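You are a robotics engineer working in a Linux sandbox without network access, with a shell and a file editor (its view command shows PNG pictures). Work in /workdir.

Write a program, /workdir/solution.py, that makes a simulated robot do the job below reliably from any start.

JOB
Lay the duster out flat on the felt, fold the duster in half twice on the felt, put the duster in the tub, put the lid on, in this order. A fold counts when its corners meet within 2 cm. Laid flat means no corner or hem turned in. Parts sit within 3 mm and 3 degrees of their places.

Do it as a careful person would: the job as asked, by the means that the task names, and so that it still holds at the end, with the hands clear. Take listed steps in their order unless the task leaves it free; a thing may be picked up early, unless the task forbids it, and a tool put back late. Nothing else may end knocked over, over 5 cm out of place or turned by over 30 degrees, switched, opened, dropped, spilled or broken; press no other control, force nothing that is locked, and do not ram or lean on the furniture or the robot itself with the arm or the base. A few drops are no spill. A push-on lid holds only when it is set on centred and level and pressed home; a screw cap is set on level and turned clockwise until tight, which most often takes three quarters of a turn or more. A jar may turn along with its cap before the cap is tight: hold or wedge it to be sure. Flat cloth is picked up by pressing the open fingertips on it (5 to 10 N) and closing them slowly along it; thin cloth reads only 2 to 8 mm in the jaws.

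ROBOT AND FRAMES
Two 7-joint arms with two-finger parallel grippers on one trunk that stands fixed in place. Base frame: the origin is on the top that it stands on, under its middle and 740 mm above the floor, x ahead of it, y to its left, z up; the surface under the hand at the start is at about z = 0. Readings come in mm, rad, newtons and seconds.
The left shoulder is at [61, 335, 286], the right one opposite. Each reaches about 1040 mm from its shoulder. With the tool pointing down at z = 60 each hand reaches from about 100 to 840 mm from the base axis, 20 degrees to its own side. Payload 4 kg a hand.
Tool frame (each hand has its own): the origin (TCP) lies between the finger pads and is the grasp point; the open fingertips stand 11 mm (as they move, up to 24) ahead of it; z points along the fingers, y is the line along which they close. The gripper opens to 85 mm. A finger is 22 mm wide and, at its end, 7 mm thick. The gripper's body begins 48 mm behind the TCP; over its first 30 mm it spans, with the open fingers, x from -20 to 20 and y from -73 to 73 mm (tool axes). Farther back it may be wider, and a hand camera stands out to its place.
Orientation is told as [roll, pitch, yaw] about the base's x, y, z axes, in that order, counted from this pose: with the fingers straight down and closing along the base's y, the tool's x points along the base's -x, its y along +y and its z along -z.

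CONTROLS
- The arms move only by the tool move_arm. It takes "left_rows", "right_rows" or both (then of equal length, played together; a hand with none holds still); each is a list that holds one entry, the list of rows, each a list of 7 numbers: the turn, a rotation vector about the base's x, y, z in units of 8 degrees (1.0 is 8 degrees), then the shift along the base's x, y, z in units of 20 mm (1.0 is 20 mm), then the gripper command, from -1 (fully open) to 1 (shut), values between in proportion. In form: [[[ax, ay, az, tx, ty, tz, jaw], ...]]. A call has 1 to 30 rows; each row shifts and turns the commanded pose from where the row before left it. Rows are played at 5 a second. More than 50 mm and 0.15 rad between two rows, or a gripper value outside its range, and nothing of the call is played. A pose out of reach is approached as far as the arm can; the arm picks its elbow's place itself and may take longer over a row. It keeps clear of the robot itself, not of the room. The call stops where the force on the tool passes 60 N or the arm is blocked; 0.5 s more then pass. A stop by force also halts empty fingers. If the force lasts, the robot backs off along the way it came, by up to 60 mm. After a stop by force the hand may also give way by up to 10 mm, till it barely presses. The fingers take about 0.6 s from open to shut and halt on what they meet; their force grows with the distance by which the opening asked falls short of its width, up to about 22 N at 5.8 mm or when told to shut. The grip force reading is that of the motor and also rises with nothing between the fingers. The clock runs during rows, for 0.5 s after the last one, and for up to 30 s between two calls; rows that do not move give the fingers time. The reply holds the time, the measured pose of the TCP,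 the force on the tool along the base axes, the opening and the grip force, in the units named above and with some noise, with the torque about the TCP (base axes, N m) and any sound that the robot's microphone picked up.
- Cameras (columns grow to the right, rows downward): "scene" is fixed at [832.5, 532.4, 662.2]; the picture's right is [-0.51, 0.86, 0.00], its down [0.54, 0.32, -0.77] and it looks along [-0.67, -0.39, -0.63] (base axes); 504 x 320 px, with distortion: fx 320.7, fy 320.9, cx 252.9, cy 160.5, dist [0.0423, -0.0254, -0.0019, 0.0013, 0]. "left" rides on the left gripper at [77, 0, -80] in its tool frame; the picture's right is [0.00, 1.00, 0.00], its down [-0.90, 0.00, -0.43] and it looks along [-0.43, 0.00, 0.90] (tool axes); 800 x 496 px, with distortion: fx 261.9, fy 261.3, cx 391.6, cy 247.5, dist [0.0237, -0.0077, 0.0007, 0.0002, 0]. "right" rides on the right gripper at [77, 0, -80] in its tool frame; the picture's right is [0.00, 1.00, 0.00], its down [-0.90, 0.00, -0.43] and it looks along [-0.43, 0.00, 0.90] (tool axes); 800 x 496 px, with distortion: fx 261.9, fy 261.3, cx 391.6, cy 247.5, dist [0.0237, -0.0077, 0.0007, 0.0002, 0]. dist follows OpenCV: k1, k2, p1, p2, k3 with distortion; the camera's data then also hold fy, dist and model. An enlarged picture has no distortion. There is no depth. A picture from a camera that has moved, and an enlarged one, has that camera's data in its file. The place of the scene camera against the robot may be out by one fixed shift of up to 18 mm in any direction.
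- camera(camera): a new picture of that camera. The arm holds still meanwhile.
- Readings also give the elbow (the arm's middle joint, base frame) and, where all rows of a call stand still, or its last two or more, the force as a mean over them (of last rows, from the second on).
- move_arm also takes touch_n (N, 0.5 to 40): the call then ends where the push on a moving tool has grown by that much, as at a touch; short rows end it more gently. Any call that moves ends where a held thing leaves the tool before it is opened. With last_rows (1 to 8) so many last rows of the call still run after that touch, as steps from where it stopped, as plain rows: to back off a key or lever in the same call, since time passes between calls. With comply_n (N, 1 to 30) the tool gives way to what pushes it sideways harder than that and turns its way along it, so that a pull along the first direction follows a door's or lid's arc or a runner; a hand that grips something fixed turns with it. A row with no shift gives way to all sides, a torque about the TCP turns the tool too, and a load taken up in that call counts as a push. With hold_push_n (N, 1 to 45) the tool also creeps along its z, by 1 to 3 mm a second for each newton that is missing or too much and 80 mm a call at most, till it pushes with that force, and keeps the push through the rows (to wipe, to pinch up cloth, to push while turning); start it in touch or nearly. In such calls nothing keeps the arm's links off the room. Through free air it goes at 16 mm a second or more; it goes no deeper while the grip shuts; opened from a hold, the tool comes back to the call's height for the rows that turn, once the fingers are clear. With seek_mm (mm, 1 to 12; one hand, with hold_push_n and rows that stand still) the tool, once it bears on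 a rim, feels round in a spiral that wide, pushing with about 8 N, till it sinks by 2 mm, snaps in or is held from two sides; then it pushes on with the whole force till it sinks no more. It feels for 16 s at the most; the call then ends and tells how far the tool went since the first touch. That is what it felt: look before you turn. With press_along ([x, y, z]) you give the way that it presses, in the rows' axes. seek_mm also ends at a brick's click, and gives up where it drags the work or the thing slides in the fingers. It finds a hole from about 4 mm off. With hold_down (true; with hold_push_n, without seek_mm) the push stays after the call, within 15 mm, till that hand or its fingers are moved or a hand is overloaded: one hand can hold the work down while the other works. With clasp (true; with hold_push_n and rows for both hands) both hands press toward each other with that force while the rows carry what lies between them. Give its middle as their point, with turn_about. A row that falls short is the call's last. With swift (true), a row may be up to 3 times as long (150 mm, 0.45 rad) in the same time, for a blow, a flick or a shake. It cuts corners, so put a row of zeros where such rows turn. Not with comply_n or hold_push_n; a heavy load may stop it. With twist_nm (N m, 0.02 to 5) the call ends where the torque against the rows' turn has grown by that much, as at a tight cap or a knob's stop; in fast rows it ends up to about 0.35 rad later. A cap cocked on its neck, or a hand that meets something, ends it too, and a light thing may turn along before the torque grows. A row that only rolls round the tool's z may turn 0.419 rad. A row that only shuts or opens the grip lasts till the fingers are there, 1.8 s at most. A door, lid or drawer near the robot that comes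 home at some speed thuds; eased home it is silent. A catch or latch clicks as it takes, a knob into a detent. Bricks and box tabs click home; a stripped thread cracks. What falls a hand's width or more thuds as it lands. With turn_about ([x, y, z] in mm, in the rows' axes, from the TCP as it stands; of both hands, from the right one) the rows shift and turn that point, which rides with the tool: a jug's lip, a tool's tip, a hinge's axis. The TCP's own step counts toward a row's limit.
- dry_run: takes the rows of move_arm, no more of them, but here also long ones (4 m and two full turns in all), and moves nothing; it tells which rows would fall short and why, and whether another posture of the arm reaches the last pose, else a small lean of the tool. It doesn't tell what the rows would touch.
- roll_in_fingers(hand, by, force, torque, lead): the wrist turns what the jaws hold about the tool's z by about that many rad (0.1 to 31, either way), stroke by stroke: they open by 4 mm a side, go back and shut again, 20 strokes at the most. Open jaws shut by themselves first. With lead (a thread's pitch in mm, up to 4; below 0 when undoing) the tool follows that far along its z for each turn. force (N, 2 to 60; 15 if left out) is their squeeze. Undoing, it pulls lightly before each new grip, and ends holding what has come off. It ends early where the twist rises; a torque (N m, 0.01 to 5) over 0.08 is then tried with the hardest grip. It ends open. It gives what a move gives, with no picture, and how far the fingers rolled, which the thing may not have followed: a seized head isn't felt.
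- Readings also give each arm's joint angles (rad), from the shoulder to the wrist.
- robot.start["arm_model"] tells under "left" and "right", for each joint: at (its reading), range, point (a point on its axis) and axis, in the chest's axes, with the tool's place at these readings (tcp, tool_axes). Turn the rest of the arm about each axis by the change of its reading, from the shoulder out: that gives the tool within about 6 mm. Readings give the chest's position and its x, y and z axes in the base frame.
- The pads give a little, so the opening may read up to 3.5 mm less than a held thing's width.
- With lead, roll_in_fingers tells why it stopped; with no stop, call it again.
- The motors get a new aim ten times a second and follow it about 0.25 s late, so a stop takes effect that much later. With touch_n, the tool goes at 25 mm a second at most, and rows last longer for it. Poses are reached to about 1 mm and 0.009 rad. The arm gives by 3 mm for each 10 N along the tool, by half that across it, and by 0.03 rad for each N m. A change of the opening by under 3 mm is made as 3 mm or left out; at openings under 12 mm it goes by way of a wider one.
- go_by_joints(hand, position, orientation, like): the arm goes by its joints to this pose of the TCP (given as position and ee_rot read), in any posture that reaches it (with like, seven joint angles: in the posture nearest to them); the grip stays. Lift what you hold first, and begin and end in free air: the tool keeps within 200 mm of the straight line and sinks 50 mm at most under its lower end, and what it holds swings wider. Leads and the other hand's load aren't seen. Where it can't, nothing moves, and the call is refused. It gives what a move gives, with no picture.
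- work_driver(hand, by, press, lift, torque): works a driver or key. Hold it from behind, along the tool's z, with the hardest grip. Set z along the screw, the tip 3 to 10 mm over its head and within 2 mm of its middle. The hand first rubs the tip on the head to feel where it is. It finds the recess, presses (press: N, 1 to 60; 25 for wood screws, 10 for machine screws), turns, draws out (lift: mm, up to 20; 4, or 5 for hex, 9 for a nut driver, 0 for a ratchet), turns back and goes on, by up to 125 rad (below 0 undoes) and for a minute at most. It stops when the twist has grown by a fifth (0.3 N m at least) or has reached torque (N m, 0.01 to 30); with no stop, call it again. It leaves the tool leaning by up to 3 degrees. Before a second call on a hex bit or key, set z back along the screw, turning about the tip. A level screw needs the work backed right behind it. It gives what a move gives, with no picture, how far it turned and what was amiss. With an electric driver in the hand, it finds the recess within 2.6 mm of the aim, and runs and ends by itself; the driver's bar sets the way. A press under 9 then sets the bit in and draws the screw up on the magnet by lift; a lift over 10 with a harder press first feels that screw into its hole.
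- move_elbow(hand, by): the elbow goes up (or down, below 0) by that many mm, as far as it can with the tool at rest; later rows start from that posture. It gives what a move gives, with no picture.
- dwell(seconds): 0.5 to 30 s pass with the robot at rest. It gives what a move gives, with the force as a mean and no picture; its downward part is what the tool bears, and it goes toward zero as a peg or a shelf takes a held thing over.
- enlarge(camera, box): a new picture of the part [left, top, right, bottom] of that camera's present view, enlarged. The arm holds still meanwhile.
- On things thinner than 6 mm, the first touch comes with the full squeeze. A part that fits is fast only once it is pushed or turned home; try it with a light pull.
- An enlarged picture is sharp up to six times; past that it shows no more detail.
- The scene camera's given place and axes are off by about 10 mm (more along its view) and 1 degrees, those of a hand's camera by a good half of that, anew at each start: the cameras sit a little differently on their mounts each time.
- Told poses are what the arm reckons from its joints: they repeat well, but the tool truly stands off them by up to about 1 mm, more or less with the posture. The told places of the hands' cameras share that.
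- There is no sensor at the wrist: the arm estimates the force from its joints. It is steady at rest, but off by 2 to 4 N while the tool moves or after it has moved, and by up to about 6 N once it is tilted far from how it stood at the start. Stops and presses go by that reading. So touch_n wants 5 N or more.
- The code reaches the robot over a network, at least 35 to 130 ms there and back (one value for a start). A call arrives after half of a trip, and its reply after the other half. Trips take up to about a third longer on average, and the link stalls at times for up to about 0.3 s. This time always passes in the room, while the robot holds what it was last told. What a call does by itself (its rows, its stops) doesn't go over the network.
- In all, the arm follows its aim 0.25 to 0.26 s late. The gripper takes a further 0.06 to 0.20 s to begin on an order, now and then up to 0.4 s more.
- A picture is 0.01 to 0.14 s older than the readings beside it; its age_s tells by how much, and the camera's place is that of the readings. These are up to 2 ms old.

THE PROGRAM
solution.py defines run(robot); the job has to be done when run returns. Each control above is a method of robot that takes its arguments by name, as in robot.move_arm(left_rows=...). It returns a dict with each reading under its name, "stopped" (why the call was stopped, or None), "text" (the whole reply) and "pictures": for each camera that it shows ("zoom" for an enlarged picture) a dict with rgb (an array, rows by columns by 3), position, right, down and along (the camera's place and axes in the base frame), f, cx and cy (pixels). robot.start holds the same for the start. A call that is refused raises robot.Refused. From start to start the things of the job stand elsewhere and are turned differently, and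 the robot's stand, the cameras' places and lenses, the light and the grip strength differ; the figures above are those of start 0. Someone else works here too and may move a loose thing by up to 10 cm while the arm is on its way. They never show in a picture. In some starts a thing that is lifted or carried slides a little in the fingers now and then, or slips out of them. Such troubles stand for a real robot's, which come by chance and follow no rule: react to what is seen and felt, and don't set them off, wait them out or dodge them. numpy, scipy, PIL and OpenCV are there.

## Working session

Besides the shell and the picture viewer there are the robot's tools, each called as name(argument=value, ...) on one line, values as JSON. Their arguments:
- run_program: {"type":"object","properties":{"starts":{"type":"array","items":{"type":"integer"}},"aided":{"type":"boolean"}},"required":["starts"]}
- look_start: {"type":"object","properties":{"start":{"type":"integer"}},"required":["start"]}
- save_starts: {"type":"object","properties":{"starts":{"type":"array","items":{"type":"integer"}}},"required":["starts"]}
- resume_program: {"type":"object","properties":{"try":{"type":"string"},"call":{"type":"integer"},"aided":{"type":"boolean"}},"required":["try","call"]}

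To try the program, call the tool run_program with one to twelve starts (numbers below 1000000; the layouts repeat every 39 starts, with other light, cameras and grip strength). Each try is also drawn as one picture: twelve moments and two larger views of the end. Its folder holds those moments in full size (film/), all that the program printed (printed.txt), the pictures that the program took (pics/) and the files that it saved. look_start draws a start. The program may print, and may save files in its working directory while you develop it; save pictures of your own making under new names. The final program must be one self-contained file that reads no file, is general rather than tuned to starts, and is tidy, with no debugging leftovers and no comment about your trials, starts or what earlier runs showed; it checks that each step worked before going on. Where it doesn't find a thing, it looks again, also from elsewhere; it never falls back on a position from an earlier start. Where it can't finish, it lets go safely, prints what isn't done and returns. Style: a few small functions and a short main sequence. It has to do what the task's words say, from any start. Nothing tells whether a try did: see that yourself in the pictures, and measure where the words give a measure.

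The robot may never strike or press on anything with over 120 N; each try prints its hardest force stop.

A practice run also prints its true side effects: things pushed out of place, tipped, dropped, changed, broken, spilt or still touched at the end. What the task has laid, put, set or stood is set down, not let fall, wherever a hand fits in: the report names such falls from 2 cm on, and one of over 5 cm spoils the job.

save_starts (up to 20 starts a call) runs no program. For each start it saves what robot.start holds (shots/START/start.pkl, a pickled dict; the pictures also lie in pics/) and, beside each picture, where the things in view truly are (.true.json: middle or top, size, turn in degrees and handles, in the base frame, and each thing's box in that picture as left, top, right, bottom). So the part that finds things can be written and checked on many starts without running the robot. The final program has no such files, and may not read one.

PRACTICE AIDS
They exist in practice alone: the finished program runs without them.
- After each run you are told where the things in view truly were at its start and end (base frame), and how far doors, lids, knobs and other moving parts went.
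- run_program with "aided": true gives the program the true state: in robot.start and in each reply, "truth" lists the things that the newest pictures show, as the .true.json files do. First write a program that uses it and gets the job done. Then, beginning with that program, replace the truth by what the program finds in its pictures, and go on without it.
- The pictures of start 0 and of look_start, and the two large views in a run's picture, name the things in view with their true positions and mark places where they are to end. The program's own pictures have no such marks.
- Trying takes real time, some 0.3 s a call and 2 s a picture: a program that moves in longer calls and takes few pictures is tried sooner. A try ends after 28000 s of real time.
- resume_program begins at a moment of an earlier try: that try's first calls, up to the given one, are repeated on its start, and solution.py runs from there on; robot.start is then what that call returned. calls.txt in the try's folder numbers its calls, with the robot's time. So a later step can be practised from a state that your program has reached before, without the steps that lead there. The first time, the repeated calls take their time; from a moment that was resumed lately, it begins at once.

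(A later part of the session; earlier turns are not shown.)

```bash
cd /workdir; cat src/e_cloth.py
```

```text
# ---------------------------------------------------------------- pinching and laying cloth

def middle_of(poses):
    return np.mean([pose.at for pose in poses.values()])


def stances(bench, poses):
    """(cost, poses) with the leans that the arms need; near the table a hand's two fingers stay level."""
    cost, leant = 0, {}
    for hand, pose in poses.items():
        way, inward = np.exp(1j * pose.yaw), middle_of(poses) - pose.at
        splay = way * along(inward, way) / (abs(inward) + 1) * max(0, 100 - abs(inward)) / 800
        strain, leant[hand] = bench.stance(hand, pose._replace(lean=splay), ANY_LEAN if pose.z > 40 else SIDE_LEAN * way)
        cost += strain
    return cost + crowding(leant), leant


def touching(poses):
    """The poses shifted so that the lower edges of leaning fingertips touch where their middles were."""
    return {hand: pose._replace(at=pose.at + 9 * pose.lean / max(abs(pose.lean), 0.2)) for hand, pose in poses.items()}


def pinch_stances(bench, grips):
    """(cost, poses) for every way to share the grips out among the hands, the best first."""
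    found = []
    for hands, sides in product(permutations(HANDS, len(grips)), product((1j, -1j), repeat=len(grips))):
        cost, poses = stances(bench, {hand: Pose(grip.at, 0, wound(hand, grip.at, np.angle(grip.inward * side)), 0j)
                                      for hand, grip, side in zip(hands, grips, sides)})
        found.append((cost, touching(poses)))
    return sorted(found, key=cost_of)


def clutter(bench, points, overhang=-20):
    """The cost of cloth lying at these points, off the felt or against other things."""
    gaps = [overhang - outside(bench.felt, points), FELT.side / 2 + along(points - bench.felt.at, bench.wall),
            outside(bench.tub, points) - 20, outside(bench.lid, points) - 12]
    gaps += [abs(points - post) - 66 for post in (MAST, *SHOULDER.values())]
    return sum((max(0, -gap.min()) / 11) ** 2 for gap in gaps)


def rectangle(length, width):
    ring = np.exp(2j * np.pi * np.arange(48) / 48)
    ring /= np.maximum(abs(ring.real), abs(ring.imag))
    return (ring.real * length + 1j * ring.imag * width) / 2


def lay_plans(bench, held, ahead, lay, limit=OUT):
    """(cost, way, path) for hanging the cloth over a spot's far end (4 stops) and drawing it down; the best first."""
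    middle, height, plans = middle_of(held), max(pose.z for pose in held.values()), []
    high = lay.length + 50
    for spot_cost, centre, way in lay.spots:
        end, turn = centre + way * lay.behind, np.angle(way / ahead)
        across = end - way * lay.run - middle
        stops = [(middle + across * share, turn * share, max(z * high, min(height, high)))
                 for share, z in ((0, 0.45), (0.3, 0.9), (0.65, 1), (1, 1))]
        stops += [(end + way * s, turn, z) for s, z in ((15 - lay.run, lay.length + 22), (130 - lay.run, lay.length - 35),
                                                        (-lay.length / 2 + 8, lay.length / 2 - 5), (-15, 32), (10, 14), (0, 2))]
        base, worst, path = spot_cost + abs(turn) / 3 + abs(across) / 800, 0, []
        for at, angle, z in reversed(stops):
            if base + worst >= limit:
                break
            cost, poses = stances(bench, {hand: Pose(at + (pose.at - middle) * np.exp(1j * angle), z, pose.yaw + angle, 0j)
                                          for hand, pose in held.items()})
            worst, path = max(worst, cost), [poses] + path
        if base + worst < limit:
            plans.append((base + worst, way, path))
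            limit = min(limit, base + worst + 2)
    return sorted(plans, key=cost_of)


def best_move(bench, moves):
    """Of (cost, move)s the one that costs least with the arms' strain, its pinching poses and the path after them.

    After hitches the choice is left more and more to chance, so that they are not repeated."""
    limit, best = min(moves, key=cost_of)[0] + 3 * OUT, None
    for doubt, move in sorted(moves, key=cost_of):
        for cost, poses in pinch_stances(bench, move.grips) if doubt < limit else ():
            base = doubt + cost / 2 + bench.random.uniform(0, 0.6 + 3 * min(bench.hitches, 5))
            if cost < OUT and base < limit:
                for lay_cost, _, path in lay_plans(bench, poses, move.ahead, move.lay, min(OUT, 2 * (limit - base)))[:1]:
                    limit, best = base + lay_cost / 2, (move, poses, path)
    if not best:
        raise Hitch('the duster lies out of reach')
    return best


def hover(bench, poses, widths, then, ring=None):
    """Takes the open fingers over their places; with a ring, sees that the duster still lies so."""
    bench.arms.jaws.update(zip(poses, widths))
    bench.go({hand: backed_off(pose, 70) for hand, pose in poses.items()}, then)
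    for hand, pose in poses.items() if ring is not None and bench.hitches < 2 else ():
        if not still_there(bench.picture(hand), ring, pose.at, 11 if hand in bench.mounts else 24):
            raise Hitch('the duster has been moved')


def touch_down(bench, poses):
    bench.arms.follow([{hand: backed_off(pose, 22) for hand, pose in poses.items()}], 20)
    bench.arms.feel([{hand: backed_off(pose, 1) for hand, pose in poses.items()}], 5, 7)


def pinch(bench, poses, force, creeps=(0, 0)):
    """Presses the hovering fingers on the cloth and shuts them, each hand creeping as given; a miss is tried farther in."""
    arms, width = bench.arms, max(bench.arms.jaws[hand] for hand in poses)
    touch_down(bench, poses)
    arms.rub(dict(zip(poses, creeps)), 0, force, 6)
    for (hand, pose), creep in zip(poses.items(), creeps):
        if creep and not arms.holds(hand):
            deeper = {hand: pose._replace(at=pose.at + 12 * unit(creep))}
            arms.follow([{hand: backed_off(arms.pose(hand), 25)}], 20)
            arms.jaws[hand] = width
            touch_down(bench, deeper)
            arms.rub({hand: creep}, 0, force + 2, 6)
    bench.creeps = {hand: creep / np.exp(1j * poses[hand].yaw) for hand, creep in zip(poses, creeps)}
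    if not all(map(arms.holds, poses)):
        wipe_off(bench, width + 6)
        raise Hitch('the pinch took nothing')


def try_hold(bench, hands, width):
    """Lifts the pinched cloth a little, and lays it back if a hand turns out to have lost it."""
    arms, down = bench.arms, bench.arms.poses(hands)
    arms.play(arms.rows([raised(down, 35)] * 3, 12, 0.14))
    if not all(map(arms.holds, hands)):
        arms.play(arms.rows([raised(down, 3)], 12, 0.14))
        wipe_off(bench, width + 6)
        raise Hitch('the pinch did not hold')


def hang(bench, hands, ahead, lay):
    """Carries the cloth to where it hangs ready to be laid; returns the way that it will be drawn and that path."""
    for _, way, path in lay_plans(bench, bench.arms.poses(hands), ahead, lay, 2 * OUT)[:6]:
        if bench.arms.can_follow(path):
            bench.arms.follow(path[:4])
            bench.arms.right_elbows(hands)
            bench.duster = middle_of(path[-1]) - way * lay.behind
            return way, path[4:]
    raise Hitch('there is no way to lay the duster from this hold')


def wipe_off(bench, width):
    """Lets go of a pinch on the table: the fingers press and wipe back the way they crept as they open."""
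    arms = bench.arms
    held = arms.poses(bench.creeps)
    bench.last_held = [pose.at for pose in held.values()]
    arms.rub({hand: -1.47 * bench.creeps[hand] * np.exp(1j * pose.yaw) for hand, pose in held.items()}, width, 5, 3)
    arms.follow([raised(arms.poses(held), 70)], 25)


def set_down(bench):
    """After a hitch: one hand lowers what is still held, on the felt if it can; then the hands let go and rise."""
    arms = bench.arms
    bench.hitches += 1
    high = [hand for hand in HANDS if arms.holds(hand) and arms.pose(hand).z > 40]
    if high:
        hand = min(high, key=lambda hand: abs(bench.middle - SHOULDER[hand]))
        arms.set_jaws([OTHER[hand]], 45)
        with suppress(Hitch):
            yaw = bearing(hand, bench.middle) - bearing(hand, arms.pose(hand).at) + arms.pose(hand).yaw
            bench.go({hand: bench.stance(hand, Pose(bench.middle, 60, yaw, 0j))[1]})
        arms.feel([{hand: arms.pose(hand)._replace(z=10)}], 20, 10)
        bench.duster = arms.pose(hand).at
    for hand in HANDS:
        arms.set_jaws([hand], max(arms.jaws[hand], 45))
    for hand in HANDS:
        if arms.pose(hand).z < 90:
            arms.play(arms.rows([{hand: backed_off(arms.pose(hand), 90 - arms.pose(hand).z)}], 25, 0.14))


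def felt_spots(bench, length, width, onward):
    """The best (cost, middle, way)s for cloth of this size on the felt; onward(middle, way) costs the next step."""
    spots, shape = [], rectangle(length, width)
    room = (FELT.side - width) / 2 - 12
    for way in bench.felt.axis * np.exp(2j * np.pi * np.arange(24) / 24):
        fits = sorted([(clutter(bench, middle + way * shape) + abs(middle - bench.middle) / 400, middle)
                       for middle in grid(bench.felt.at, room, room / 4, bench.felt.axis).ravel()], key=cost_of)
        spots += [(cost, middle, way) for cost, middle in fits if cost < fits[0][0] + 1]
    spots = sorted(spots, key=cost_of)
    spots = [spot for spot in spots if spot[0] < spots[0][0] + 4]
    spots = sorted([(cost + onward(middle, way), middle, way) for cost, middle, way in spots[::len(spots) // 150 + 1]], key=cost_of)
    kept = []
    for cost, middle, way in spots:
        if not any(abs(way - other) < 0.3 and abs(middle - near) < 45 for _, near, other in kept):
            kept.append((cost - spots[0][0], middle, way))
    return kept[:16]


# ---------------------------------------------------------------- spreading the duster

CORNER_WIDTH, CREASE_WIDTH = 38, 46
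GRIP_TURNS = ((0, 0), (2.5, 0.7), (2.5, -0.7))  # (doubt, turn of the fingers from a corner's diagonal)s


def corner_grip(corner, turn=0):
    return Grip(corner.at + corner.inward * np.clip(29 - corner.blunt, 18, 27), corner.inward * np.exp(1j * turn))


def plan_lays(bench):
    """Plans how the duster is laid on the felt, from a hem or from one corner, so that two hands reach it afterwards."""
    def two_hands(middle, outwards, size):
        return pinch_stances(bench, [Grip(middle + size * out, -out) for out in outwards])[0][0] / 2

    def onward(middle, way):
        costs = (extra + two_hands(middle, hem * unit(1 + np.array([1j, -1j])), 178) for extra, hem in ((0, -way), (1, 1j * way), (1, -1j * way)))
        tail, over_edge = next(costs), max(0, along(bench.felt.at - middle + 236 * way, bench.wall) - 150) / 50
        return over_edge + (tail if tail < 1.5 else min(tail, *costs))
    bench.middle = bench.felt.at
    bench.hem = Lay(266, 350, 114, felt_spots(bench, DUSTER_SIDE, DUSTER_SIDE, onward))
    bench.middle = middle = bench.hem.spots[0][1]
    kite = np.r_[np.linspace(-250, 200, 12), 100j, -100j]
    drapes = [(clutter(bench, middle + way * kite, 30) / 2 + min(two_hands(middle, (way, -way), 160), 6), middle, way)
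              for way in bench.felt.axis * np.exp(2j * np.pi * np.arange(12) / 12)]
    bench.drape = Lay(380, 440, 165, sorted(drapes, key=cost_of))


def falseness(corner):
    """How little this looks like one of the duster's own corners, lying open."""
    return min(max((corner.angle - np.pi / 2) / 0.25, (np.pi / 2 - corner.angle) / 0.8) + max(0, corner.blunt - 3) / 4, 4)


def spreading_moves(ring, drape, hem, last_held):
    """(doubt, move)s: two corners for two hands, best those of one hem; else any point of the outline for one hand."""
    corners, moves = corners_of(ring), []
    for a, b in permutations(corners, 2):
        length, ahead = abs(b.at - a.at), -1j * unit(b.at - a.at)
        beyond = along(ring - a.at, ahead)
        if length > 150 and beyond.max() < 25 - beyond.min():
            lesser, greater = sorted(map(falseness, (a, b)))
            doubt = lesser + greater / 2 + max(0, 285 - length) / 50 + 1.5 * (length > 325) + beyond.max() / 25
            doubt += sum(abs(corner.at - at) < 75 for corner in (a, b) for at in last_held) ** 2 * (len(last_held) - 1) * 0.6
            moves += [(doubt + one + other, Move([corner_grip(a, turn), corner_grip(b, other_turn)], ahead, hem))
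                      for (one, turn), (other, other_turn) in product(GRIP_TURNS, repeat=2)]
    for corner in corners:
        moves.append((11 + falseness(corner) - abs(corner.at - ring.mean()) / 150, Move([corner_grip(corner)], -corner.inward, drape)))
    for point, inward in zip(ring[::25], 1j * unit(np.roll(ring, -8) - np.roll(ring, 8))[::25]):
        moves.append((15, Move([Grip(point + 24 * inward, inward)], -inward, drape)))
    return moves


def stretch(bench, sure):
    """Draws the hands apart until the cloth between them is taut: by a little where it is sure to be a whole hem."""
    arms = bench.arms

    def apart(by):
        held = arms.poses()
        return [{hand: pose._replace(at=pose.at + by / 2 * unit(pose.at - middle_of(held))) for hand, pose in held.items()}]

    def span():
        return abs(arms.pose('left').at - arms.pose('right').at)
    arms.follow(apart(np.clip(234 - span(), 5, 12) if sure else 4), 3)
    if not sure and arms.feel(apart(max(266 - span(), 4)), 2, 3.5):
        arms.follow(apart(-5))


def spread(bench, ring, moves):
    """One round of lifting the duster and laying it down again."""
    nearly_flat = area(ring) > 0.89 * DUSTER_SIDE ** 2
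    move, poses, path = best_move(bench, moves)
    hands = list(poses)
    hover(bench, poses, [CORNER_WIDTH] * 2, path, ring if nearly_flat else None)
    pinch(bench, poses, 7, [grip.inward * (CORNER_WIDTH / 2 - 2) for grip in move.grips])
    try_hold(bench, hands, CORNER_WIDTH)
    way, path = hang(bench, hands, move.ahead, move.lay)
    if len(hands) == 2:
        stretch(bench, nearly_flat and abs(move.grips[0].at - move.grips[1].at) > 238)
        _, path = hang(bench, hands, way, move.lay)
    bench.arms.follow(path[:3], 25)
    bench.arms.right_elbows(hands)
    bench.arms.follow(path[3:], 25)
    wipe_off(bench, CORNER_WIDTH + 6)


def smooth(bench, ring):
    """Presses on both ends of each slack hem that two hands reach, and pulls it straight."""
    arms, quad = bench.arms, quad_of(ring)
    spots = quad + 26 * unit(ring.mean() - quad)
    for ends, slack in zip(zip(spots, np.roll(spots, -1)), DUSTER_SIDE - abs(np.roll(quad, -1) - quad)):
        way = unit(ends[1] - ends[0])
        cost, poses = min((stances(bench, {hand: Pose(at, 0, wound(hand, at, np.angle(way * turn)), 0j) for hand, at, turn in zip(hands, ends, turns)})
                           for hands, turns in product(permutations(HANDS), product(QUARTERS, repeat=2))), key=cost_of)
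        if slack > 6 and cost < OUT / 2:
            hover(bench, poses, (0, 0), ())
            touch_down(bench, poses)
            arms.rub(dict(zip(poses, np.array([-1, 1]) * way * min(7 + slack / 2, 22))), 0, 6, 4)
            arms.follow([raised(arms.poses(), 60)], 25)


def turned_in(ring):
    """The corners of the open duster that have no point; each with its place if it had one."""
    quad, found = quad_of(ring), []
    for index, (before, corner, after) in enumerate(zip(np.roll(quad, 1), quad, np.roll(quad, -1))):
        inward = unit(unit(before - corner) + unit(after - corner))
        depth = along(ring - corner, inward)
        if depth.min() > 10 or np.ptp(along(ring[depth < depth.min() + 8], 1j * inward)) > 31:
            found.append(Corner(corner, inward, np.pi / 2, depth.min(), index))
    return found


def sweep_out(bench, ring, corner):
    """Pins the cloth behind a corner with one finger, while the other skims outward and opens what lies folded on top."""
    arms, width = bench.arms, np.clip(2 * corner.blunt + 12, 38, 80)
    cost, poses = pinch_stances(bench, [Grip(corner.at + corner.inward * (width + 6), corner.inward)])[0]
    if cost < OUT:
        poses = {hand: pose._replace(lean=pose.lean - 0.04 * corner.inward) for hand, pose in poses.items()}
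        hover(bench, poses, [0], ())
        touch_down(bench, poses)
        arms.rub({hand: -corner.inward * width / 2 for hand in poses}, width, 5, 4)
        arms.follow([raised(arms.poses(poses), 70)], 25)


def turn_over(bench, ring, corner):
    """Lifts the duster by its sides, away from this corner, and lays it on its face: what was tucked under is on top."""
    moves, lay = [], Lay(212, 296, 63, bench.hem.spots)
    for first in (corner.index + 1, corner.index + 2):
        a, b, c, d = np.roll(quad_of(ring), -first)
        across, ways = unit(b - a), (unit(d - a), unit(c - b))
        grips = [Grip(a + 80 * ways[0] + 18 * across, ways[0]), Grip(b + 80 * ways[1] - 18 * across, ways[1])]
        moves.append((0, Move(grips, unit(sum(ways)), lay)))
    move, poses, path = best_move(bench, moves)
    hover(bench, poses, [CREASE_WIDTH] * 2, path, ring)
    pinch(bench, poses, 7)
    try_hold(bench, HANDS, CREASE_WIDTH)
    path = hang(bench, HANDS, move.ahead, lay)[1]
    bench.arms.follow(path[:-2] + [raised(path[-1], 9)], 25)
    release_crease(bench)


def release_crease(bench):
    bench.last_held = [pose.at for pose in bench.arms.poses().values()]
    bench.arms.set_jaws(HANDS, 18)
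    bench.arms.follow([raised(bench.arms.poses(), 70)], 25)


def lies_open(bench, ring, share):
    """Whether the duster lies on the felt as a square that covers this share of its full size."""
    quad = quad_of(ring)
    return (area(ring) > share * DUSTER_SIDE ** 2 and outside(bench.felt, ring).max() < 8
            and abs(quad - np.roll(quad, 1)).min() > share * DUSTER_SIDE)


def lies_flat(bench, ring):
    """Whether the duster lies fully open on the felt, with four pointed corners and straight hems."""
    return (lies_open(bench, ring, 0.945) and outside(bench.felt, ring).max() < 0 and not turned_in(ring)
            and all(stray < 12 for _, _, stray in sides_of(ring, corners_of(ring))))


def sweep_corners(bench, ring, corners):
    for corner in corners:
        sweep_out(bench, ring, corner)
    return bench.outline() if corners else ring


def tidy(bench, ring):
    """Opens the corners of the open duster and straightens its hems; returns its outline then."""
    for _ in range(2):
        ring = sweep_corners(bench, ring, turned_in(ring))
        if not lies_open(bench, ring, 0.86) or any(corner.blunt > 13 for corner in turned_in(ring)):
            break
        smooth(bench, ring)
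        ring = bench.outline()
        if lies_flat(bench, ring) or not lies_open(bench, ring, 0.93):
            break
    return ring


def untuck(bench, ring):
    """Turns the duster over, opens the corners at its far end and lays it out from there."""
    def far(at):
        return min(abs(at - held) for held in bench.last_held) > 120
    turn_over(bench, ring, max(turned_in(ring), key=lambda corner: corner.blunt))
    ring = bench.outline()
    ring = sweep_corners(bench, ring, [corner for corner in turned_in(ring) if far(corner.at)])
    spread(bench, ring, [(doubt + 6 * sum(not far(grip.at) for grip in move.grips), move)
                         for doubt, move in spreading_moves(ring, bench.drape, bench.hem, [])])


def flatten(bench, ring):
    """Lays the duster out, beginning with this outline, until it lies flat; returns its outline then."""
    untidy = 0
    while bench.has_time():
        try:
            ring = bench.outline() if ring is None else ring
            if lies_open(bench, ring, 0.86) and bench.hitches < 2:
                ring = tidy(bench, ring)
                if lies_flat(bench, ring):
                    return ring
            tucked = lies_open(bench, ring, 0.84) and bool(turned_in(ring))
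            untidy += tucked
            if tucked and untidy % 2 == 0:
                untuck(bench, ring)
            else:
                crowded = 6 * bench.hitches * (outside(bench.felt, ring.mean()) > 0)
                spread(bench, ring, [(doubt + crowded * len(move.grips), move)
                                     for doubt, move in spreading_moves(ring, bench.drape, bench.hem, bench.last_held)])
            bench.hitches = 0
        except Hitch:
            set_down(bench)
        ring = None
    raise Hitch('the duster does not come to lie flat')
```

```bash
cd /workdir; cat src/f_fold.py src/f_tub.py
```

```text
# ---------------------------------------------------------------- folding

HALF = DUSTER_SIDE / 2
FOLD_LAY = ((-215, 160), (-205, 125), (-140, 100), (-75, 65), (-25, 28), (0, 11))  # (ahead of the end, height)s
RIDGE_WIDTH = 56


def carried(held, to, turn, z):
    """The hands' poses after they are taken together to that middle and height, and turned about it."""
    spin, level = np.exp(1j * turn), np.mean([pose.z for pose in held.values()])
    return {hand: Pose(to + (pose.at - middle_of(held)) * spin, z + pose.z - level, pose.yaw + turn, pose.lean * spin)
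            for hand, pose in held.items()}


def steady_stances(bench, stops, limit):
    """(cost, first poses) with one sideways lean for each hand that serves at all the stops."""
    cost, leans = 0, {}
    for hand in stops[0]:
        best = limit, 0
        for lean in SIDE_LEAN:
            worst = 40 * lean ** 2
            for pose in (stop[hand] for stop in stops):
                if worst < best[0]:
                    worst = max(worst, 40 * lean ** 2 + bench.strain(hand, pose._replace(lean=pose.lean + lean * np.exp(1j * pose.yaw))))
            best = min(best, (worst, lean), key=cost_of)
        cost, leans[hand] = cost + best[0], best[1]
        if cost >= limit:
            return np.inf, None
    leant = [{hand: pose._replace(lean=pose.lean + leans[hand] * np.exp(1j * pose.yaw)) for hand, pose in stop.items()} for stop in stops]
    cost += max(map(crowding, leant))
    return (cost, leant[0]) if cost < limit else (np.inf, None)


def holds_of(grips):
    """Every way to share two grips out among the hands; near each other, they lean apart, the first one most."""
    apart = grips[1].at - grips[0].at
    splays = np.array([0.3, -0.13]) * unit(apart) * (abs(apart) < HALF)
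    for hands, sides in product(permutations(HANDS), product((1j, -1j), repeat=2)):
        yield {hand: Pose(grip.at, 0, wound(hand, grip.at, np.angle(grip.inward * side)), splay)
               for hand, grip, side, splay in zip(hands, grips, sides, splays)}


def fold_path(held, ahead, middle, way):
    """Lifts a crease, and draws it down that way so that the halves lie on each other with their middle there."""
    end, turn = middle + way * 62, np.angle(way / ahead)
    start, (run, top) = middle_of(held), FOLD_LAY[0]
    rise = [carried(held, start + (end + way * run - start) * share, turn * share, z) for share, z in ((0, 100), (0, top), (0.5, top))]
    return rise + [carried(held, end + way * s, turn, z) for s, z in FOLD_LAY]


def fold_cost(bench, held, ahead, middle, way, limit):
    """(cost, pinching poses) for a fold by this hold."""
    path = fold_path(held, ahead, middle, way)
    cost, poses = steady_stances(bench, [held, path[-1], path[3]], limit)
    return cost + abs(np.angle(way / ahead)) / 2 + abs(middle - 45 * way - middle_of(held)) / 400, poses


def best_fold(bench, creases, spots):
    """The pinching poses, the side that they face, and the spot for the easiest fold along one of these creases."""
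    best, limit = None, 2 * OUT
    holds = [(held, grips[0].inward * side) for grips in creases for held in holds_of(grips) for side in (1, -1)
             if steady_stances(bench, [held], OUT)[0] < OUT]
    for (spot_cost, middle, way), (held, ahead) in product(spots, holds):
        if spot_cost < limit and along(way, ahead) > -0.1:
            cost, poses = fold_cost(bench, held, ahead, middle, way, min(OUT, limit - spot_cost))
            if spot_cost + cost < limit:
                best, limit = (touching(poses), ahead, middle, way), spot_cost + cost
    if not best:
        raise Hitch('the hands do not reach to fold the duster')
    return best


def fold_spots(bench, width, onward):
    """(cost, middle, way)s on the felt for a folded duster of this width; onward(middle, way) costs the next step."""
    spots, shape, trail = [], rectangle(HALF + 20, width + 10), np.linspace(-0.5j, 0.5j, 7) * width - 140
    for way in bench.felt.axis * np.exp(2j * np.pi * np.arange(12) / 12):
        for middle in grid(bench.felt.at, 105, 52.5, bench.felt.axis).ravel():
            cost = clutter(bench, middle + way * shape, -10) + clutter(bench, middle + way * trail, 30) / 8
            if cost < 3:
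                spots.append((cost + onward(middle, way), middle, way))
    return sorted(spots, key=cost_of)


def second_fold_cost(bench, middle, way):
    best = OUT
    for held in holds_of([Grip(middle + s * way, 1j * way) for s in (-34, 60)]):
        for ahead, shift in product((1j * way, -1j * way), (0, -60)):
            best = min(best, fold_cost(bench, held, ahead, middle + shift * ahead, ahead, best)[0])
    return best


def facing(ring, way):
    """The outline's corners, beginning with the side that faces that way."""
    quad = quad_of(ring)
    return np.roll(quad, -np.argmax(along(quad + np.roll(quad, -1), way)))


def lay_crease(bench, held, ahead, middle, way):
    path, bench.duster = fold_path(held, ahead, middle, way), middle
    bench.arms.follow(path[:4], 25)
    bench.arms.follow(path[4:], 20)
    release_crease(bench)


def pinch_crease(bench, poses):
    pinch(bench, poses, 9)
    return {hand: pose._replace(at=bench.arms.pose(hand).at) for hand, pose in poses.items()}


def shifted(poses, by):
    return {hand: pose._replace(at=pose.at + by) for hand, pose in poses.items()}


def fold_once(bench, ring):
    """Lifts the flat duster by the middles of two hems and lays it down double; returns the way to its crease."""
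    quad = quad_of(ring)
    middles, creases = (quad + np.roll(quad, -1)) / 2, []
    for a, b in (middles[::2], middles[1::2]):
        across = unit(b - a)
        creases.append([Grip(a + 18 * across, 1j * across), Grip(b - 18 * across, 1j * across)])
    poses, *lay = best_fold(bench, creases, fold_spots(bench, DUSTER_SIDE, lambda *spot: second_fold_cost(bench, *spot)))
    poses = shifted(poses, -4.5 * lay[0])  # the half that comes to lie on top reaches farther
    hover(bench, poses, [CREASE_WIDTH] * 2, fold_path(poses, *lay), ring)
    lay_crease(bench, pinch_crease(bench, poses), *lay)
    return lay[-1]


def skimming(pose):
    """The pose with the fingertips just over the cloth."""
    return backed_off(pose, 4 + 11 * abs(pose.lean))


def take_ridge(bench, poses):
    """Pinches the folded edge and lifts it, which raises both layers as a ridge between the other hand's fingers."""
    arms, (at_hems, at_fold) = bench.arms, poses
    lifter = pinch_crease(bench, {at_fold: poses[at_fold]})[at_fold]
    held, inward = {at_hems: skimming(poses[at_hems])}, unit(poses[at_hems].at - poses[at_fold].at)
    arms.follow([held], 20)
    arms.follow([{at_fold: lifter._replace(at=lifter.at + 4 * inward, z=44)}], 15)
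    arms.set_jaws([at_hems], 13)
    held[at_fold] = lifter._replace(z=held[at_hems].z + 6)
    arms.follow([held], 15)
    arms.set_jaws([at_hems], 0)
    if not arms.holds(at_hems):
        raise Hitch('the ridge was missed')
    held[at_fold] = held[at_fold]._replace(at=lifter.at - 2 * inward)
    return held


def fold_again(bench, ring, to_crease):
    """Lifts the doubled duster across its middle and lays it down fourfold; returns the way to the new crease."""
    quad = facing(ring, -to_crease)
    across, hems = 1j * unit(quad[1] - quad[0]), quad[:2].mean()
    fold = hems + across * along(quad[2:].mean() - hems, across)
    crease = [Grip(fold - 102 * across, 1j * across), Grip(fold - 8 * across, 1j * across)]
    spots = fold_spots(bench, HALF + 30, lambda middle, way: stowing_plan(bench, Grip(middle + 52 * way, -way), ROUGH_LEANS)[0])
    poses, *lay = best_fold(bench, [crease], spots)
    poses = shifted(poses, -2 * lay[0])
    hover(bench, poses, (RIDGE_WIDTH, CREASE_WIDTH), fold_path(poses, *lay), ring)
    lay_crease(bench, take_ridge(bench, poses), *lay)
    return lay[-1]


def is_folded(bench, ring, to_crease, width):
    """Whether the duster lies on the felt as a neat oblong; a layer that is askew or short makes another stand out."""
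    quad = facing(ring, to_crease)
    local = (ring - quad[:2].mean()) / (1j * unit(quad[1] - quad[0]))
    return (HALF - 22 < local.real.max() < HALF + 10 and width - 20 < np.ptp(local.imag) < width + 14
            and area(ring) > 0.84 * HALF * width and outside(bench.felt, ring).max() < 5)


# ---------------------------------------------------------------- the tub

TUB_LAY = ((-130, 155), (-115, 125), (-60, 100), (-15, 72), (15, 52), (30, 30), (32, 16))  # (ahead of its middle, height)s
TUB_LEANS = [complex(pitch, roll) for roll in (0, 0.15, -0.15, 0.3, -0.3) for pitch in (0.2, 0.4, 0)]
ROUGH_LEANS = [0.3, 0.2 + 0.25j, 0.2 - 0.25j]
BITE_WIDTH, FOUR_LAYERS = 46, 4


def tub_path(held, ahead, tub, way, lean):
    """Lifts the folded duster by its crease and draws it over the tub's rim and down inside, that way."""
    (hand, pose), top = *held.items(), TUB_LAY[0][1]
    lay = [Pose(tub.at + way * s, z, pose.yaw + np.angle(way / ahead), way * lean) for s, z in TUB_LAY]
    rise = [between(pose, lay[0], share)._replace(z=z) for share, z in ((0, top / 2), (0.15, top), (0.6, top))]
    return [{hand: stop} for stop in rise + lay]


def stowing_plan(bench, grip, leans):
    """(cost, pinching pose, way, lean) for the easiest way to take the duster to the tub by this grip."""
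    best = 2 * OUT, None, 0, 0
    for hand, side in product(HANDS, (1j, -1j)):
        yaw = wound(hand, grip.at, np.angle(grip.inward * side))
        pinch_cost, pose = bench.stance(hand, Pose(grip.at, 0, yaw, 0j), SIDE_LEAN * np.exp(1j * yaw))
        for way, lean in product(bench.tub.axis * QUARTERS, leans):
            cost = pinch_cost + 30 * abs(pose.lean) ** 2 + 25 * lean.imag ** 2 + 3 * (lean.real - 0.25) ** 2
            cost += abs(np.angle(-way / grip.inward)) / 2 + abs(bench.tub.at - 130 * way - grip.at) / 300
            if cost < best[0]:
                path = tub_path({hand: pose}, -grip.inward, bench.tub, way, lean)
                cost += max(bench.strain(hand, path[k][hand]) for k in (2, 3, -1))
                best = min(best, (cost, {hand: pose}, way, lean), key=cost_of)
    return best


def stow(bench, ring, to_crease):
    """Takes the crease, which stands up a little with all layers in it, and lays the duster in the tub."""
    arms, quad = bench.arms, facing(ring, to_crease)
    ahead = -1j * unit(quad[1] - quad[0])
    bench.tub = bench.measure(TUB, bench.tub)
    _, poses, way, lean = stowing_plan(bench, Grip(quad[:2].mean() - 14 * ahead, -ahead), TUB_LEANS)
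    if not poses:
        raise Hitch('no hand reaches both the duster and the tub')
    (hand, pose), = poses.items()
    hover(bench, poses, [BITE_WIDTH], tub_path(poses, ahead, bench.tub, way, lean), ring)
    arms.follow([{hand: backed_off(pose, 30)}], 20)
    arms.feel([{hand: skimming(pose)}], 5, 8)
    arms.rub({hand: -16 * ahead}, 0, 4 * bench.hitches, 4 * bench.hitches)
    if arms.state[hand + '_opening'] < FOUR_LAYERS:
        raise Hitch('the pinch missed some layers')
    lay_in_tub(bench, {hand: arms.pose(hand)._replace(yaw=pose.yaw, lean=pose.lean)}, ahead, way, lean)


def lay_in_tub(bench, held, ahead, way, lean):
    """Hangs the duster before the tub, looks whether that still stands there, and draws it over the rim and down inside."""
    arms, (hand,) = bench.arms, held
    for _ in range(3):
        path = tub_path(held, ahead, bench.tub, way, lean)
        arms.follow(path[:4], 25)
        seen = locate(bench.picture(hand), TUB, bench.tub.at, 130)
        if not seen or abs(seen.at - bench.tub.at) < 22:
            break
        held, ahead, bench.tub = arms.poses(held), way, seen
        way = max(seen.axis * QUARTERS, key=lambda quarter: along(quarter, ahead))
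    arms.follow(path[4:7], 18)
    if arms.feel(path[7:], 5, 12) and arms.pose(hand).z > 25:
        raise Hitch('the hand met the tub')
    arms.set_jaws([hand], 30)
    arms.follow([raised(arms.poses(held), 70)], 20)


def tub_contents(bench):
    """The outline of the duster if most of it lies in the tub, else None."""
    bench.tub = bench.measure(FULL_TUB, bench.tub)
    ring = duster_ring([bench.view], bench.tub.at, 200, 1.2, bench.felt, None)
    return ring if ring is not None and outside(bench.tub, ring.mean()) < 0 else None


def lies_neatly(bench, ring):
    """Whether the duster lies within the tub's walls, still folded to a square."""
    sides = cv2.minAreaRect(np.float32(np.c_[ring.real, ring.imag]))[1]
    return outside(bench.tub, ring).max() < 0 and HALF - 28 < min(sides) and max(sides) < HALF + 18 and area(ring) > 0.86 * np.prod(sides)


def fetch_out(bench, ring):
    """Lifts the duster out of the tub and lays it on the felt."""
    middle = bench.tub.at + (ring.mean() - bench.tub.at) * min(1, 25 / abs(ring.mean() - bench.tub.at))
    moves = [(0, Move([Grip(middle, way)], ahead, bench.drape)) for way in bench.tub.axis * QUARTERS[:2] for ahead in QUARTERS]
    move, poses, path = best_move(bench, moves)
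    hover(bench, raised(poses, 14), [BITE_WIDTH], path)
    pinch(bench, raised(poses, 14), 8)
    bench.arms.follow(hang(bench, list(poses), move.ahead, move.lay)[1], 25)
    wipe_off(bench, CORNER_WIDTH)


def fold_and_stow(bench):
    """Takes each step only when the pictures show that the one before it worked; else it begins anew."""
    creases, stowed = [], False
    while bench.has_time():
        try:
            ring = tub_contents(bench) if stowed else None
            if ring is not None:
                if len(creases) == 2 and lies_neatly(bench, ring):
                    return
                creases = []
                fetch_out(bench, ring)
            ring, stowed = bench.outline(), False
            if bench.hitches > 2:
                creases = []
            if len(creases) == 2 and is_folded(bench, ring, creases[1], HALF):
                stowed = True
                stow(bench, ring, creases[1])
            elif creases and is_folded(bench, ring, creases[0], DUSTER_SIDE):
                creases = [creases[0], fold_again(bench, ring, creases[0])]
            else:
                creases = []
                creases = [fold_once(bench, flatten(bench, ring))]
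            bench.hitches = 0
        except Hitch:
            set_down(bench)
    raise Hitch('it does not come to lie folded in the tub')


# ---------------------------------------------------------------- the lid

KNOB = 28
ASKEW_LID = LID._replace(top=33)


def sized_up(view, kind, seen):
    """The true place of a lid that was looked for at the kind's height, and its true height, from its apparent size."""
    x, y, z = view.frame(view.mount)[0]
    scale = kind.side / seen.side
    return Square(complex(x, y) + (seen.at - complex(x, y)) * scale, seen.axis, kind.side), z - (z - kind.top) * scale


def find_lid(bench):
    """The lid and the height of its top: on the table, on the tub, or roughly where it leans on something."""
    for attempt in range(6):
        view = bench.look_down(bench.lid.at, 270, bench.lid.axis)
        rough = search([view], ASKEW_LID, bench.lid.at, 130)
        if rough and abs(rough.at - bench.lid.at) < 35:
            seen = refine([view], ASKEW_LID, rough)
            if seen or attempt > 1:
                return sized_up(view, ASKEW_LID, seen) if seen else (rough, ASKEW_LID.top)
        bench.lid = rough or search(bench.all_views(), ASKEW_LID, bench.felt.at, 550) or bench.tub
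    raise Hitch('the lid is not to be seen')


def moved_with(pose, lid, goal, about=0):
    """The hand's pose that puts the lid square on the goal's place, by a turn of about that much."""
    turn = about + np.angle((goal.axis / lid.axis / np.exp(1j * about)) ** 4) / 4
    return Pose(goal.at + (pose.at - lid.at) * np.exp(1j * turn), pose.z, pose.yaw + turn, pose.lean * np.exp(1j * turn))


def lid_plan(bench, lid, top, goal):
    """The hand, its pose at the knob just over the lid's plate, and its turn for taking the lid to the goal."""
    found = []
    for hand, heading, lean, quarter in product(HANDS, np.arange(12) * np.pi / 6, SIDE_LEAN, QUARTERS):
        turn = np.angle(goal.axis * quarter / lid.axis)
        if abs(turn) < 2:
            knob = Pose(lid.at, top + 14 + 11 * abs(lean), wound(hand, lid.at, heading), lean * np.exp(1j * heading))
            take = backed_off(knob, -12)
            put = moved_with(take, lid, goal, turn)
            strain = max(bench.strain(hand, pose._replace(z=110)) for pose in (take, between(take, put, 0.5), put))
            found.append((strain + 12 * lean ** 2 + abs(turn) / 2, hand, take, turn))
    return min(found, key=cost_of)[1:]


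def grip_knob(bench, hand, take, lid, top):
    """Lowers the open fingers round the knob while the lid is seen to stay, and shuts them."""
    arms = bench.arms
    arms.jaws[hand] = 66
    bench.go({hand: backed_off(take, 55)})
    for back in (30, 0):
        seen = locate(bench.picture(hand), LID._replace(top=top), lid.at, 130)
        if not seen or abs(seen.at - lid.at) > (15 if top == ASKEW_LID.top else 5):
            raise Hitch('the lid has been moved')
        arms.feel([{hand: backed_off(take, back)}], 5, 9)
    arms.set_jaws([hand], KNOB + 6)
    arms.set_jaws([hand], 0)
    if abs(arms.state[hand + '_opening'] - KNOB) > 5:
        raise Hitch('the knob was missed')


def lower_lid(bench, hand, goal, top, turn=0):
    """Carries the gripped lid over the goal, squares it by sight, and presses it down; tells if it came to that height."""
    arms, pose = bench.arms, bench.arms.pose(hand)
    clear = pose._replace(z=max(pose.z + 10, 82))
    arms.follow([{hand: clear}, {hand: moved_with(clear, bench.lid, goal, turn)}], 20)
    pose, view = arms.pose(hand), bench.picture(hand)
    kind = LID._replace(top=pose.z - 3)
    bench.lid, height = sized_up(view, kind, locate(view, kind, pose.at, 30) or goal._replace(side=LID.side))
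    home = moved_with(pose, bench.lid, goal)._replace(z=pose.z - height + top)
    arms.follow([{hand: home._replace(z=home.z + 14)}], 15)
    arms.feel([{hand: home._replace(z=home.z - 9)}], 3, 15)
    bench.lid = goal
    if 3.5 < arms.pose(hand).z - home.z < 10 and top > LID.top:
        arms.play({hand: [[0] * 6 + [1]] * 2}, hold_push_n=15, seek_mm=5, press_along=[0, 0, -1])
    return arms.pose(hand).z - home.z < 3.5


def let_go(bench):
    """Sets down what is held, opens the fingers and draws low hands back."""
    arms = bench.arms
    for hand in HANDS:
        if arms.holds(hand) and arms.state[hand + '_contact_force'][2] < 8:
            arms.feel([{hand: arms.pose(hand)._replace(z=6)}], 5, 9)
        if arms.jaws[hand] < 60:
            arms.set_jaws([hand], 60)
        if arms.pose(hand).z < 100:
            arms.play(arms.rows([{hand: backed_off(arms.pose(hand), 50)}], 25, 0.14))


def put_lid_on(bench):
    """Seats the lid on the tub; where it does not go home it is laid on the felt, and tub and lid are measured anew."""
    aside, seated = Square(bench.middle, bench.felt.axis, LID.side), False
    for _ in range(10):
        try:
            lid, top = find_lid(bench)
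            bench.lid = lid
            if seated and abs(top - SEATED_LID.top) < 5 and abs(lid.at - bench.tub.at) < 15:
                return
            seated, goal = False, aside
            if top < 20:
                goal = bench.tub = bench.measure(FULL_TUB, bench.tub)
            hand, take, turn = lid_plan(bench, lid, top, goal)
            grip_knob(bench, hand, take, lid, top)
            seated = goal is not aside and lower_lid(bench, hand, goal, SEATED_LID.top, turn)
            if not seated:
                lower_lid(bench, hand, aside, LID.top, turn if goal is aside else 0)
        except Hitch:
            pass
        let_go(bench)
    raise Hitch('it does not go home')


def run(robot):
    bench = Bench(robot)
    for step, undone in ((survey, 'nothing is done'), (fold_and_stow, 'the duster is not put away and the lid is not on'),
                         (put_lid_on, 'the lid is not on')):
        try:
            step(bench)
        except (Hitch, robot.Refused) as hitch:
            print(f'Unfinished, {undone}: {hitch}.')
            return let_go(bench)
    print('The duster lies folded in the tub and the lid is on.')
```

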